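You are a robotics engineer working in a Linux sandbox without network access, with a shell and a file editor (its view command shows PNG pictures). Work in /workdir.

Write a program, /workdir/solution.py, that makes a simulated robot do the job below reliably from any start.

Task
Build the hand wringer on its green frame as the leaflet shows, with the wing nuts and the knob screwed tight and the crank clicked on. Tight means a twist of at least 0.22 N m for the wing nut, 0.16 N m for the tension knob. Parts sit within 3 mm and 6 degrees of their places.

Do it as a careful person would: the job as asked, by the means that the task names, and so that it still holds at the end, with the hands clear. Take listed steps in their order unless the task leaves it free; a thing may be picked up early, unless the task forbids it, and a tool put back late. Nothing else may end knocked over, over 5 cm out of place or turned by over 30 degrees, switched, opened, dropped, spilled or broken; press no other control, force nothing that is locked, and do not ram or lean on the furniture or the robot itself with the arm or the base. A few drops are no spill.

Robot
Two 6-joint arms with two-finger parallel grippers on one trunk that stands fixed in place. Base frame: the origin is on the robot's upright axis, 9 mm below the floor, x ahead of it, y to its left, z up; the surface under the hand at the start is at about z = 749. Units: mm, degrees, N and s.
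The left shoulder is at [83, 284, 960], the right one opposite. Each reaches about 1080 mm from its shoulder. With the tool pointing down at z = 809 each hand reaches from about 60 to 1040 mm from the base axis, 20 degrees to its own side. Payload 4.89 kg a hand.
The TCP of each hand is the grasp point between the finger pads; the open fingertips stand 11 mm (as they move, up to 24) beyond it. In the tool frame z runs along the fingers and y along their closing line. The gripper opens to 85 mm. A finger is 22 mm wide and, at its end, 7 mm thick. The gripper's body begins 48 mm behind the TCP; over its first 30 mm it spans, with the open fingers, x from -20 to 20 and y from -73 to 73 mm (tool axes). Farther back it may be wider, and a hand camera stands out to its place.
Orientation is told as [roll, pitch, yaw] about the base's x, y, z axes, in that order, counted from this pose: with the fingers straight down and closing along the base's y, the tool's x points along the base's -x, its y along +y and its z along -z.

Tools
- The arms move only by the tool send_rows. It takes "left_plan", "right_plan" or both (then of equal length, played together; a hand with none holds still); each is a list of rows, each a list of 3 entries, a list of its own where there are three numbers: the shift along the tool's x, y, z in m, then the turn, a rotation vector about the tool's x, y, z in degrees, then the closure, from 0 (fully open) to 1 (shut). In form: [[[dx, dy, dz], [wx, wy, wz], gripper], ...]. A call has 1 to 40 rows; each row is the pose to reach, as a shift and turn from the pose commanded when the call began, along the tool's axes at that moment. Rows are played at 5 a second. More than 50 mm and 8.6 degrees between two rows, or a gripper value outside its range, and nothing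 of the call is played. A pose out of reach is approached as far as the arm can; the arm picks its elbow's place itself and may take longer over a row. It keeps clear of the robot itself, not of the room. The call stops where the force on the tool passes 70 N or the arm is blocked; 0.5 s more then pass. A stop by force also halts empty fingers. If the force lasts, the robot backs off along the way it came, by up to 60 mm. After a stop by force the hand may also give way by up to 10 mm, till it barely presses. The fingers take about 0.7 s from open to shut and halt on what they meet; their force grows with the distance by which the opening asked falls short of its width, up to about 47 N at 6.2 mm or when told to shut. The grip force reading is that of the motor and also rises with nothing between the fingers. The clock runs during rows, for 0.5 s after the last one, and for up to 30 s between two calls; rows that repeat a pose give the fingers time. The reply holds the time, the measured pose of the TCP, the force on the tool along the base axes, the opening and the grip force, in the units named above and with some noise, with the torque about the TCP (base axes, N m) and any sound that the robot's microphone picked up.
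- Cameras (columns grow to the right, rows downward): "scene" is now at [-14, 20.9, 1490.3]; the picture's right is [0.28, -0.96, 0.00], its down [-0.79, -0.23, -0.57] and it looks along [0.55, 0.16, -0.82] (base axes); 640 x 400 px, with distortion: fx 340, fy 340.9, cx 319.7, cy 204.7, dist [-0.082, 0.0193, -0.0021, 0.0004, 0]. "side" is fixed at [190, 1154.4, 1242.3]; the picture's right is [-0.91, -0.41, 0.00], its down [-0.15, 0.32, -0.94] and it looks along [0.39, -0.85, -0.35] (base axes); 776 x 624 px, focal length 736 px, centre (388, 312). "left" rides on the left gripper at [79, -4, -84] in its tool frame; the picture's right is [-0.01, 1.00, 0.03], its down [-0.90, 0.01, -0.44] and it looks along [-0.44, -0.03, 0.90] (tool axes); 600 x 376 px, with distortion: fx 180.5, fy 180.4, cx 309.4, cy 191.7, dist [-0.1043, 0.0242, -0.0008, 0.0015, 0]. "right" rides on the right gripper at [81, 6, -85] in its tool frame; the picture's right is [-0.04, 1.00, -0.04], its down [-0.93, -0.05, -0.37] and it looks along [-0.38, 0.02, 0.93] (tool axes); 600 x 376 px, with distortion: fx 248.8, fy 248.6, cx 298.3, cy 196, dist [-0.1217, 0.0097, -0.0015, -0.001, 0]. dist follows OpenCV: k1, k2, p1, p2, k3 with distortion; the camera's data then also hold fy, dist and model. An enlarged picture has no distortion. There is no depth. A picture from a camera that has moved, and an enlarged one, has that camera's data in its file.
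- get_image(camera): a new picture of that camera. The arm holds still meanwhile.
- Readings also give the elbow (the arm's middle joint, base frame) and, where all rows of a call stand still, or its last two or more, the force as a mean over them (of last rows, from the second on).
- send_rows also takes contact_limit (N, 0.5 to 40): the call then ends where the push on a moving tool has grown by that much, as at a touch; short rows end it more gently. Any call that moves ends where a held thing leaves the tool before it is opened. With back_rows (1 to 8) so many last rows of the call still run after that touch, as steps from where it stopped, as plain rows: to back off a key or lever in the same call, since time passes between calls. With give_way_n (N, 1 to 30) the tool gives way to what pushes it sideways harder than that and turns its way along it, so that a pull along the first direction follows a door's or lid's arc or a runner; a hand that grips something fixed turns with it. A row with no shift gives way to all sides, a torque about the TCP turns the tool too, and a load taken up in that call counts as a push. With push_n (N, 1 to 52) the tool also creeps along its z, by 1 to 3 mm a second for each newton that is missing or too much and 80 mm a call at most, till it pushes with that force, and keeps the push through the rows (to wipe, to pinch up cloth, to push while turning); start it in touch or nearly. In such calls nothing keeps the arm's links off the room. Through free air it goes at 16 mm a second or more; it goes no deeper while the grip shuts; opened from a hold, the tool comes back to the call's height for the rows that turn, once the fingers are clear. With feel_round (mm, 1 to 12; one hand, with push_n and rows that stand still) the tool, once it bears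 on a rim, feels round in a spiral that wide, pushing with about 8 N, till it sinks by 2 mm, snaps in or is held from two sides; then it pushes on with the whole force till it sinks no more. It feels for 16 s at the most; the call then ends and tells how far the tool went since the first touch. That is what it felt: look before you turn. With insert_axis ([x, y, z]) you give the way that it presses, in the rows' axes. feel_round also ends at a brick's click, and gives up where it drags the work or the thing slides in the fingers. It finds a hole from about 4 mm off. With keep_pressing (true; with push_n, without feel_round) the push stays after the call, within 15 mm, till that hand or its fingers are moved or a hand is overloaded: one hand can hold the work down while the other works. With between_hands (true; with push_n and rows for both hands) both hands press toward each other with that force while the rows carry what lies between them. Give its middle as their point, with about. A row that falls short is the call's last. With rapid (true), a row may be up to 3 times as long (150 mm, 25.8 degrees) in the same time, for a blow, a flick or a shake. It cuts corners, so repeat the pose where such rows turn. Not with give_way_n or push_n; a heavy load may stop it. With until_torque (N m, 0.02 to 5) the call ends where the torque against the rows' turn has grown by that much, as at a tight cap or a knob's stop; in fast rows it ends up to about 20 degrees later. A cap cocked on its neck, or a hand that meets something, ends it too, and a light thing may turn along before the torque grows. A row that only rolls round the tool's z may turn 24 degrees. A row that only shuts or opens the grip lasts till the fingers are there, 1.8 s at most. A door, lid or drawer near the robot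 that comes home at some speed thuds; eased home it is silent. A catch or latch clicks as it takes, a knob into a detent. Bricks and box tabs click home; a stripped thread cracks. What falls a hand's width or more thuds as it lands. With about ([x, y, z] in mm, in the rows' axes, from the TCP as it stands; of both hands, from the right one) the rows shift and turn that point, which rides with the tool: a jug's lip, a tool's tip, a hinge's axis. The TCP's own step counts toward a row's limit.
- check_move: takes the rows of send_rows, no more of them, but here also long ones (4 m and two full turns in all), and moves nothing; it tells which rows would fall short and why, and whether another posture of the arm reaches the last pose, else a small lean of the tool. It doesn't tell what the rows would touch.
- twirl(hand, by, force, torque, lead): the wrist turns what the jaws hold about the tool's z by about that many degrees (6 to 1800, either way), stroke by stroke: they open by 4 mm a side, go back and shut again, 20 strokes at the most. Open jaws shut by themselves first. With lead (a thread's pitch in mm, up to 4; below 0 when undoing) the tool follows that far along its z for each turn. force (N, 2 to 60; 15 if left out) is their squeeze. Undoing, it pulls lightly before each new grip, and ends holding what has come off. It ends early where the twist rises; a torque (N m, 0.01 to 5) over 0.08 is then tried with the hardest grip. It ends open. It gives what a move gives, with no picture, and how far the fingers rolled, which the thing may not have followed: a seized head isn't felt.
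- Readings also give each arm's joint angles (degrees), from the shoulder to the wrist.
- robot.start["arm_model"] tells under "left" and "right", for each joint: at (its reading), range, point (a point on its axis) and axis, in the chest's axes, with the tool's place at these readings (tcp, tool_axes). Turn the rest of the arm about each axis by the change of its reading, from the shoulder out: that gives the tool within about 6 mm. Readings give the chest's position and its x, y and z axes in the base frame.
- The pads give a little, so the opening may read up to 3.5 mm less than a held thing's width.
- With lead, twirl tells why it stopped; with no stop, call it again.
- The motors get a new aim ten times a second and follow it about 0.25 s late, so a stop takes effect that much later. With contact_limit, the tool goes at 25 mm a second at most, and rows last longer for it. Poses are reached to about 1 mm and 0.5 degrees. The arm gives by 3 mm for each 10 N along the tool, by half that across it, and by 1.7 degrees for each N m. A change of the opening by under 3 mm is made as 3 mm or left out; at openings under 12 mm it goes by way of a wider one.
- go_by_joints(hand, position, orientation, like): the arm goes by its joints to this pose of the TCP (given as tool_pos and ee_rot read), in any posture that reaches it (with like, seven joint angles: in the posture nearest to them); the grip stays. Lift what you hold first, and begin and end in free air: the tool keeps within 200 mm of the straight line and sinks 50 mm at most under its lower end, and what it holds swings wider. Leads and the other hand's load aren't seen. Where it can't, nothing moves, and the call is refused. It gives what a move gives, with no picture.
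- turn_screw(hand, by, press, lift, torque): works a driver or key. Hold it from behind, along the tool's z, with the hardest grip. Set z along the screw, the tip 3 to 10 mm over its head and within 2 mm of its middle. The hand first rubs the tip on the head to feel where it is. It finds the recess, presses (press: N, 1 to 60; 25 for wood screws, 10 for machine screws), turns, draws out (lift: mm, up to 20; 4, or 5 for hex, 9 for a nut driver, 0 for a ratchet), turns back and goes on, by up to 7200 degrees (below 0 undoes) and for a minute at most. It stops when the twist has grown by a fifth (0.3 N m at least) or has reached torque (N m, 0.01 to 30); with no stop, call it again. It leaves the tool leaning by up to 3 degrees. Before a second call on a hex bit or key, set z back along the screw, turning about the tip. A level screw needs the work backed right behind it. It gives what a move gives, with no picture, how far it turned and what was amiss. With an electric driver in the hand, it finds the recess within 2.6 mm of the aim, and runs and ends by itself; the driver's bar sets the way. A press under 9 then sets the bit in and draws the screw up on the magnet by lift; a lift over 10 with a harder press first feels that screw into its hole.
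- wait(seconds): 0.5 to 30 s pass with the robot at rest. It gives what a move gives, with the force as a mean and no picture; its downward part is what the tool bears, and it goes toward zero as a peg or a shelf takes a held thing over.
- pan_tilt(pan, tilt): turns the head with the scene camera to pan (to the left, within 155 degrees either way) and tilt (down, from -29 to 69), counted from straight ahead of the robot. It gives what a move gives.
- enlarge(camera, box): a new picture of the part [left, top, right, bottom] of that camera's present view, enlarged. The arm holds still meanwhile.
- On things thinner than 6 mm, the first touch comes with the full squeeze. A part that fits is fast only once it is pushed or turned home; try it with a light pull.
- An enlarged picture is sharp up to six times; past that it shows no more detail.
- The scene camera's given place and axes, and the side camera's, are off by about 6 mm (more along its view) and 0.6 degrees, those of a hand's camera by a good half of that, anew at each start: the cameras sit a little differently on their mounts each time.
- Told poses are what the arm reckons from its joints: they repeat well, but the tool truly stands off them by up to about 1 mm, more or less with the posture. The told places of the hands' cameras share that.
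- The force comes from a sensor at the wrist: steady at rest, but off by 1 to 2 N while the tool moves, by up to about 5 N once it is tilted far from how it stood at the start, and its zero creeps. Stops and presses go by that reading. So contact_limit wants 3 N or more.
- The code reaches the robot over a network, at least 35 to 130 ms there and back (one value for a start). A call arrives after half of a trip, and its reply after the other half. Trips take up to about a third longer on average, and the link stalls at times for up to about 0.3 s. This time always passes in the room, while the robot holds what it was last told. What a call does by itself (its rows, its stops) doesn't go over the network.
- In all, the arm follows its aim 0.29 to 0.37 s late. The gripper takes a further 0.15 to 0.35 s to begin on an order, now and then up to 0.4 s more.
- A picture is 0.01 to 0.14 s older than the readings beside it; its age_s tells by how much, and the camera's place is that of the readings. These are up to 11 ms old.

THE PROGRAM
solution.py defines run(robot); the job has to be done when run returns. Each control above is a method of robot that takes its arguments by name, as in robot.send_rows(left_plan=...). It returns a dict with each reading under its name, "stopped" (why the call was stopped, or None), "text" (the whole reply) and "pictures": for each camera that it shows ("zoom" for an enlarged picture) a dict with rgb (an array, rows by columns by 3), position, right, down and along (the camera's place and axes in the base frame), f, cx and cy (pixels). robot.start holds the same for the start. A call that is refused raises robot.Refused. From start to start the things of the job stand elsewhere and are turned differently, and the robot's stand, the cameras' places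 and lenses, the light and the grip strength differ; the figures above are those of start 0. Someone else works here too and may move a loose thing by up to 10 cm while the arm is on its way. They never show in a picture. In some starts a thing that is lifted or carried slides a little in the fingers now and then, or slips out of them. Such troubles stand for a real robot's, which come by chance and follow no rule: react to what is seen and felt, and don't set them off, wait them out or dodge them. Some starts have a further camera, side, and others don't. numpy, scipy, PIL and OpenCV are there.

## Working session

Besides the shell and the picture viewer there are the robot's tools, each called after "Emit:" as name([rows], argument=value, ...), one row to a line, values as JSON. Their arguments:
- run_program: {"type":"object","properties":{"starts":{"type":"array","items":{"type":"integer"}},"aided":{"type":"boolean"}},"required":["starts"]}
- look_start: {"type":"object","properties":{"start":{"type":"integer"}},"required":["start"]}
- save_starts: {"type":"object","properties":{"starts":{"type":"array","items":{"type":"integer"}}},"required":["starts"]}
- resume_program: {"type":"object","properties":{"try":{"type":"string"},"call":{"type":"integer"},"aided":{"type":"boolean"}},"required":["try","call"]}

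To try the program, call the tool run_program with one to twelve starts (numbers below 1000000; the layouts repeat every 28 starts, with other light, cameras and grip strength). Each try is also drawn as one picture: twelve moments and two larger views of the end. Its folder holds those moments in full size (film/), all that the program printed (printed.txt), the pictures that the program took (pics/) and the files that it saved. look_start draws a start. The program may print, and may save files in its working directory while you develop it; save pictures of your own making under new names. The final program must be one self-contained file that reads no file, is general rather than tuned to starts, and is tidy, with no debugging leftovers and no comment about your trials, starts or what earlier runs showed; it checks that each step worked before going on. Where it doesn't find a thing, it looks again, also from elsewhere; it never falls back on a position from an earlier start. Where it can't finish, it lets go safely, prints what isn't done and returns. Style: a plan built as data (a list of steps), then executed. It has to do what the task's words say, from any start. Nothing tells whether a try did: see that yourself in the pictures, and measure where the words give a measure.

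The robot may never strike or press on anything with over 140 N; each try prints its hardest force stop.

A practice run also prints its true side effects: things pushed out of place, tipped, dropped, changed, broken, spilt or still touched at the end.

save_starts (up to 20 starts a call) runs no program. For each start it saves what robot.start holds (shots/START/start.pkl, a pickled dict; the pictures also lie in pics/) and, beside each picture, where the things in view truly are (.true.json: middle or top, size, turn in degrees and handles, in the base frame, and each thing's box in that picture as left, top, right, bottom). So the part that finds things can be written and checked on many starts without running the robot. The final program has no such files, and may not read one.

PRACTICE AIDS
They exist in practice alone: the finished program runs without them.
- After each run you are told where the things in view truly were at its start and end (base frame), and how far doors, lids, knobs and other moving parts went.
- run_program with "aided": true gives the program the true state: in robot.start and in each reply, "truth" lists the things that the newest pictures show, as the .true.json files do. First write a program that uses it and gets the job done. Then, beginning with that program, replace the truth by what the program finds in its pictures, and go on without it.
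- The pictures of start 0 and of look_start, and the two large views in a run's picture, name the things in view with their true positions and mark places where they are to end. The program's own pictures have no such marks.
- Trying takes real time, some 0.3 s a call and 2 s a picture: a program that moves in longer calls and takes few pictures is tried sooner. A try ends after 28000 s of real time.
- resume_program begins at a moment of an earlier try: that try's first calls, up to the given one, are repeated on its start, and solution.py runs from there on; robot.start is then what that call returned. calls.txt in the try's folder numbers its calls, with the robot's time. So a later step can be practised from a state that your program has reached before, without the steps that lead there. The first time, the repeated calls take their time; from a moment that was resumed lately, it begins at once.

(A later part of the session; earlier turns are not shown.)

View /tmp/ends.png

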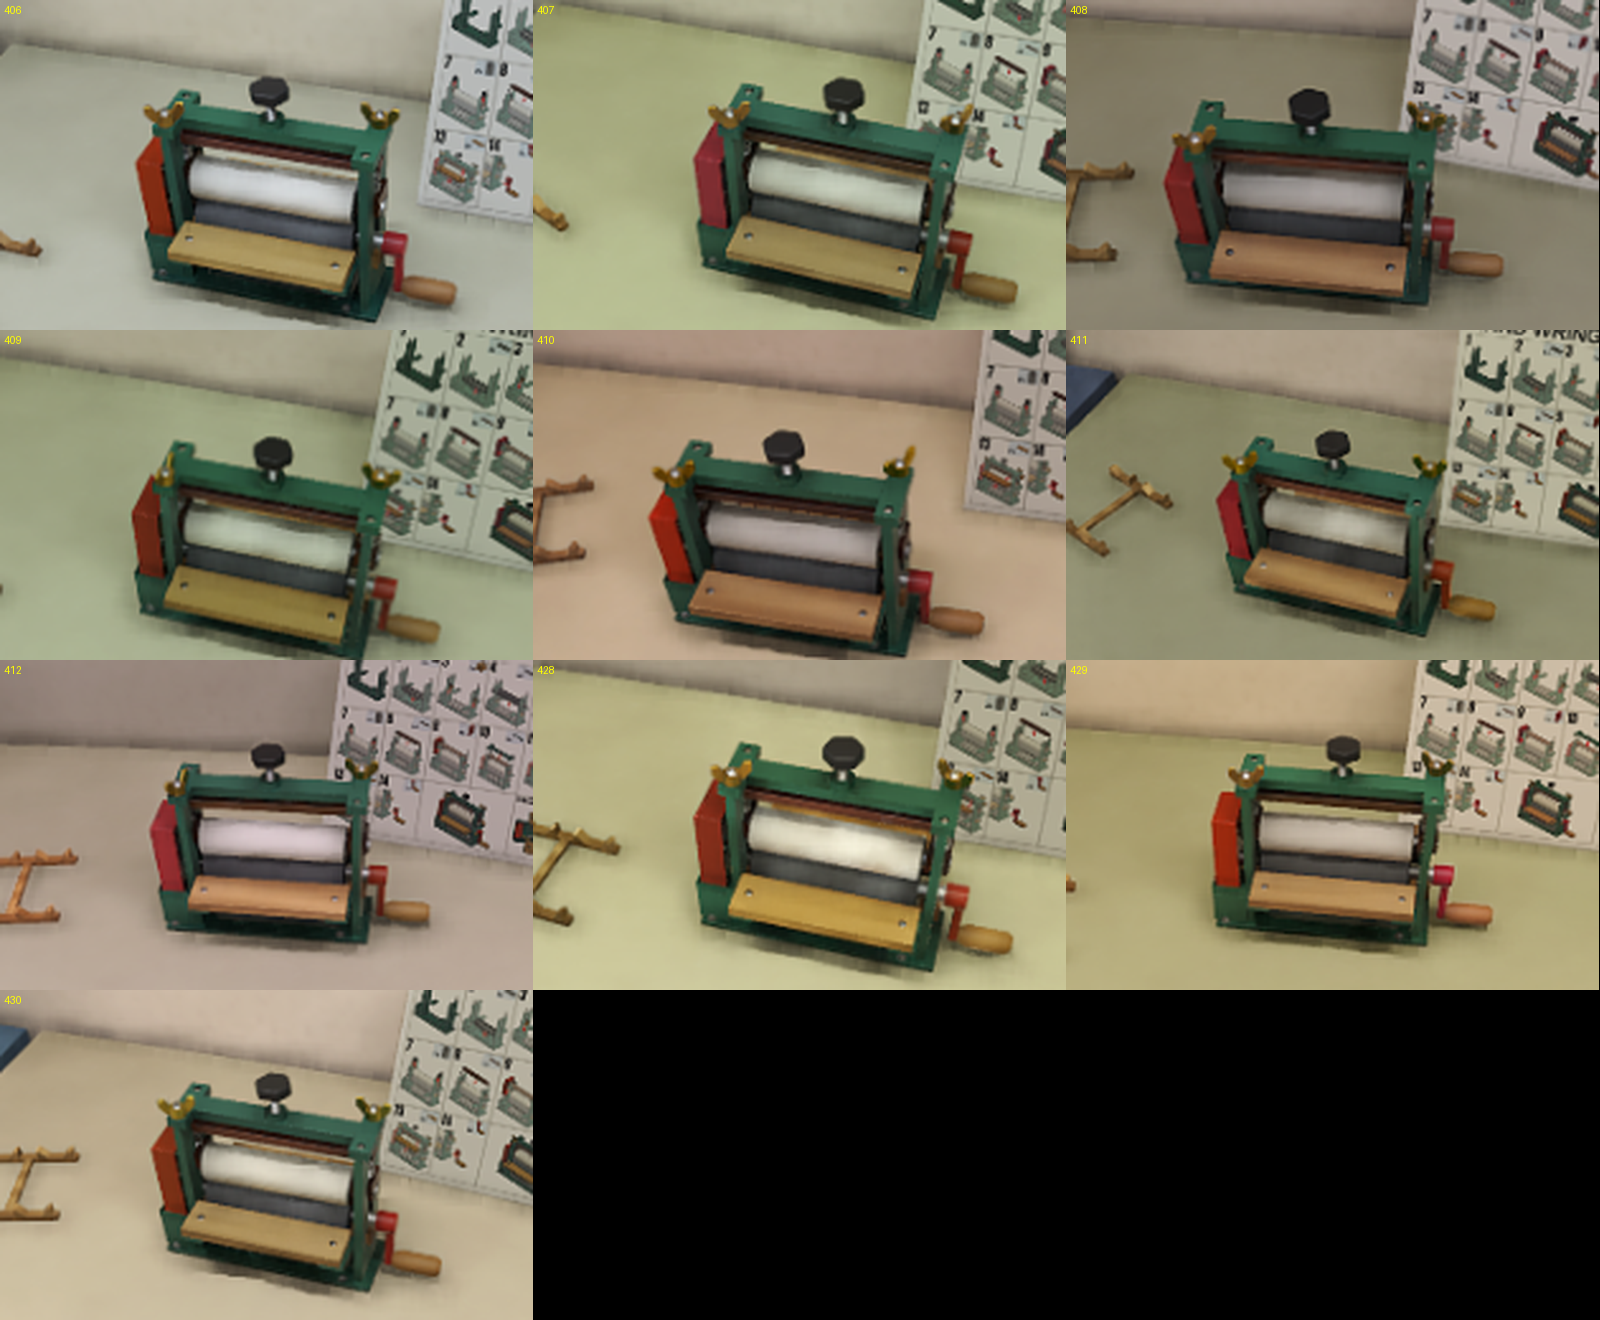

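View /workdir/runs/068_start409/film.png

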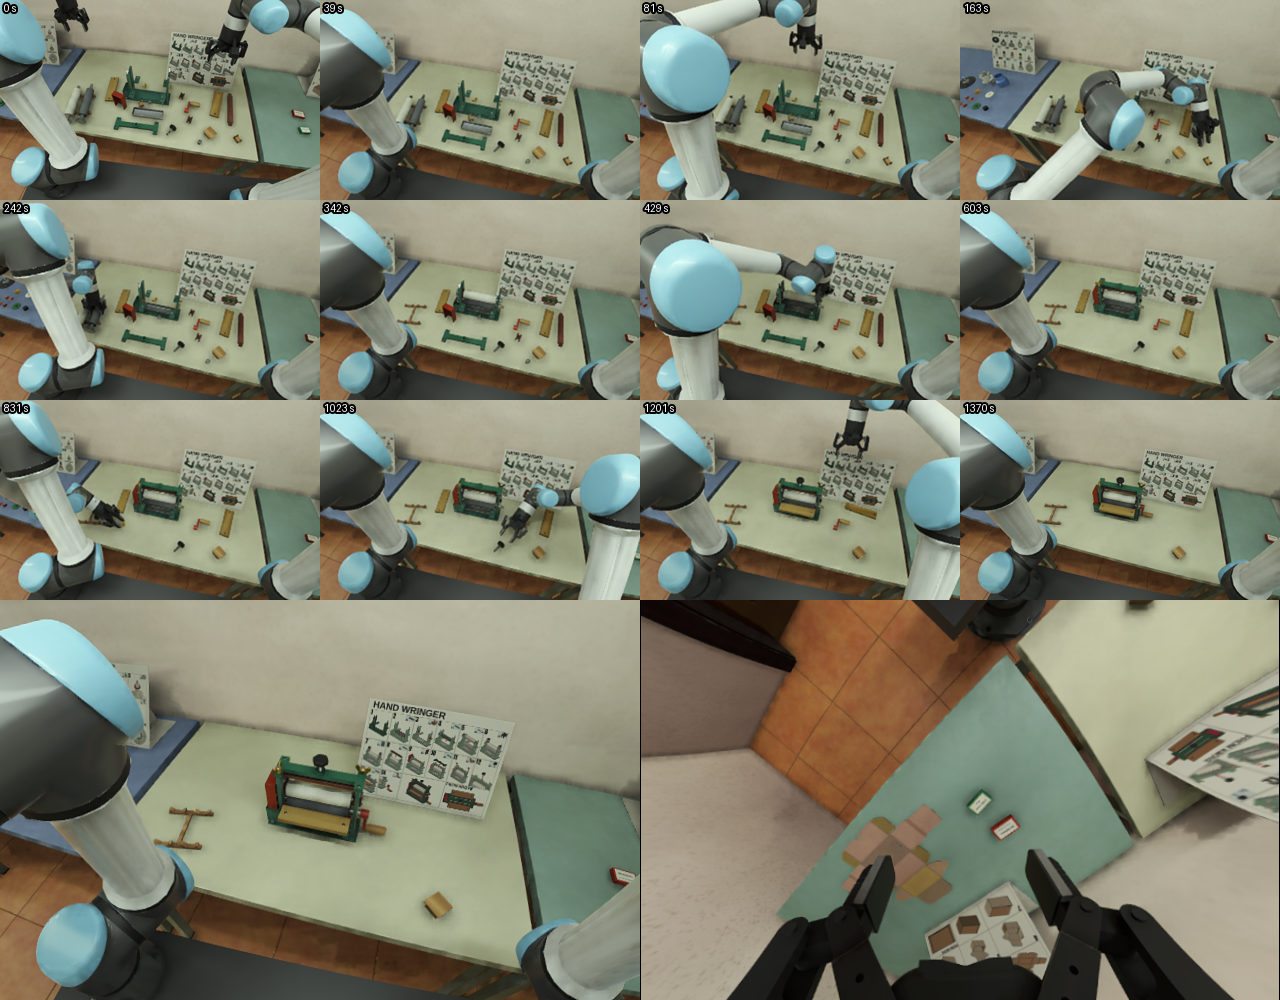

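View /tmp/m.png

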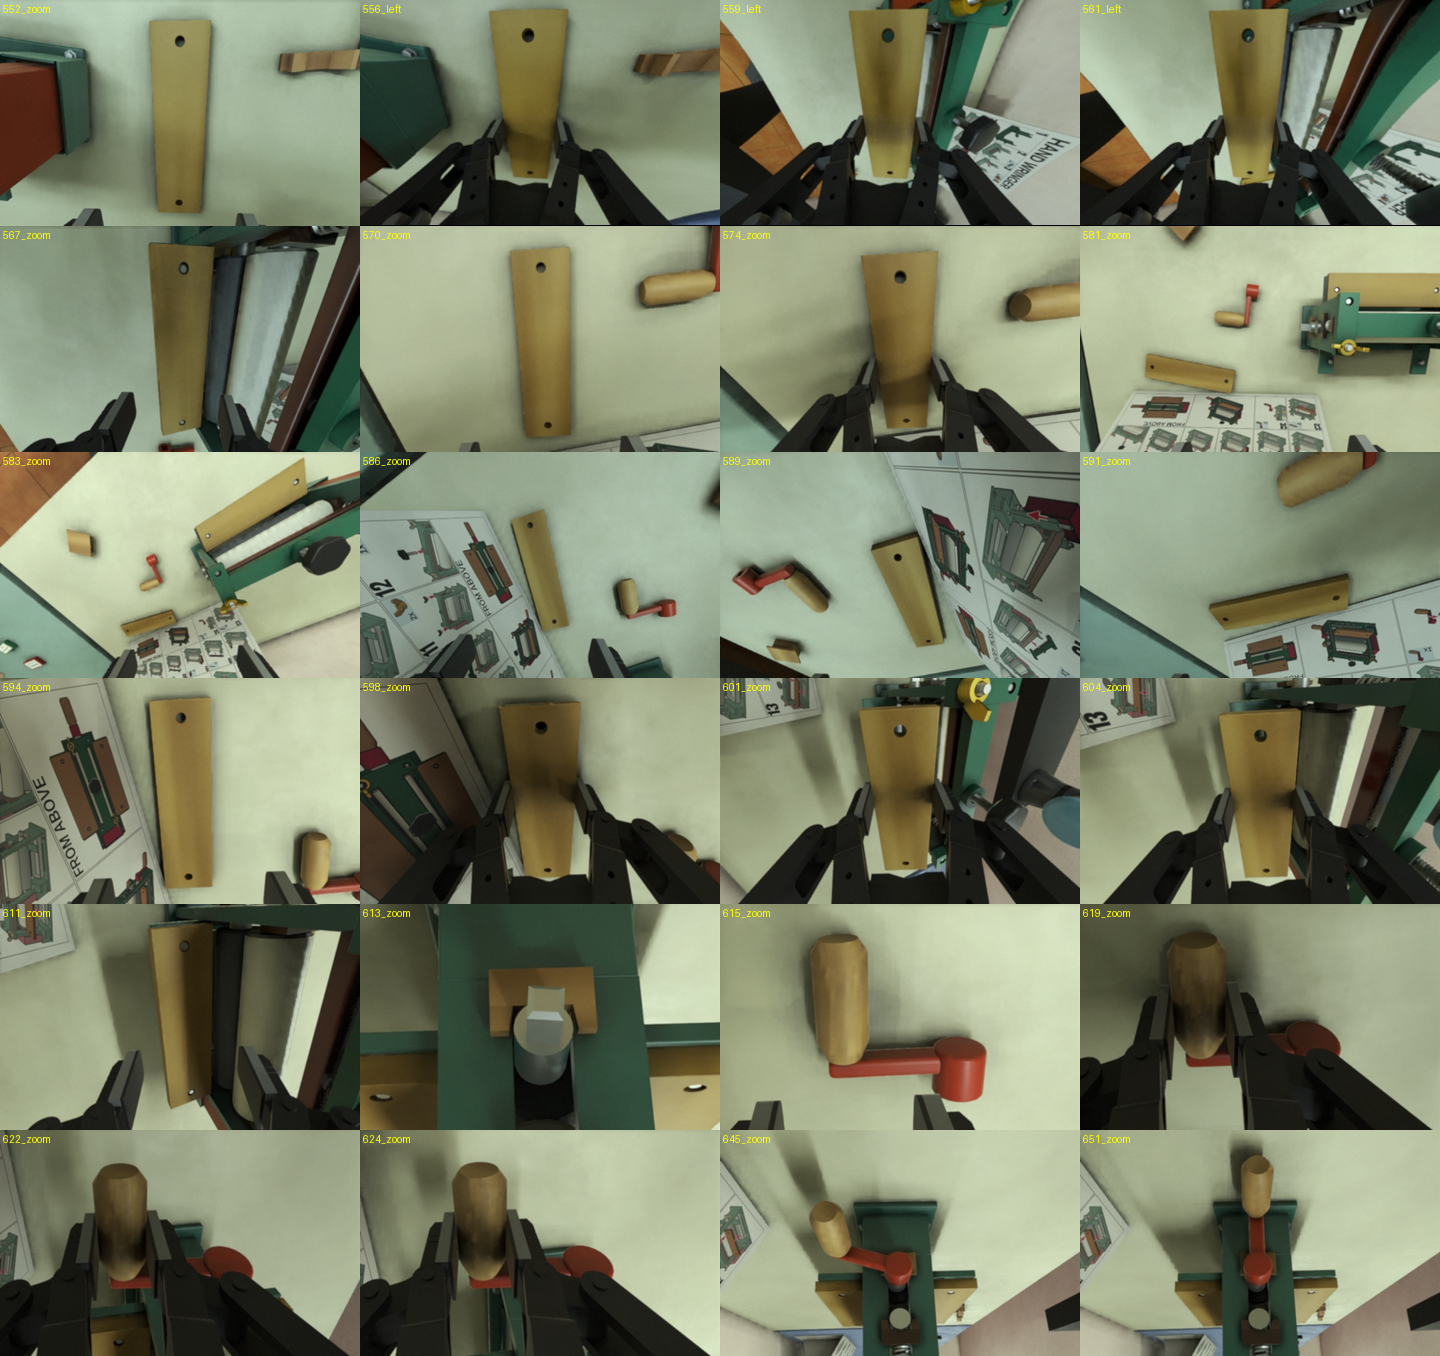

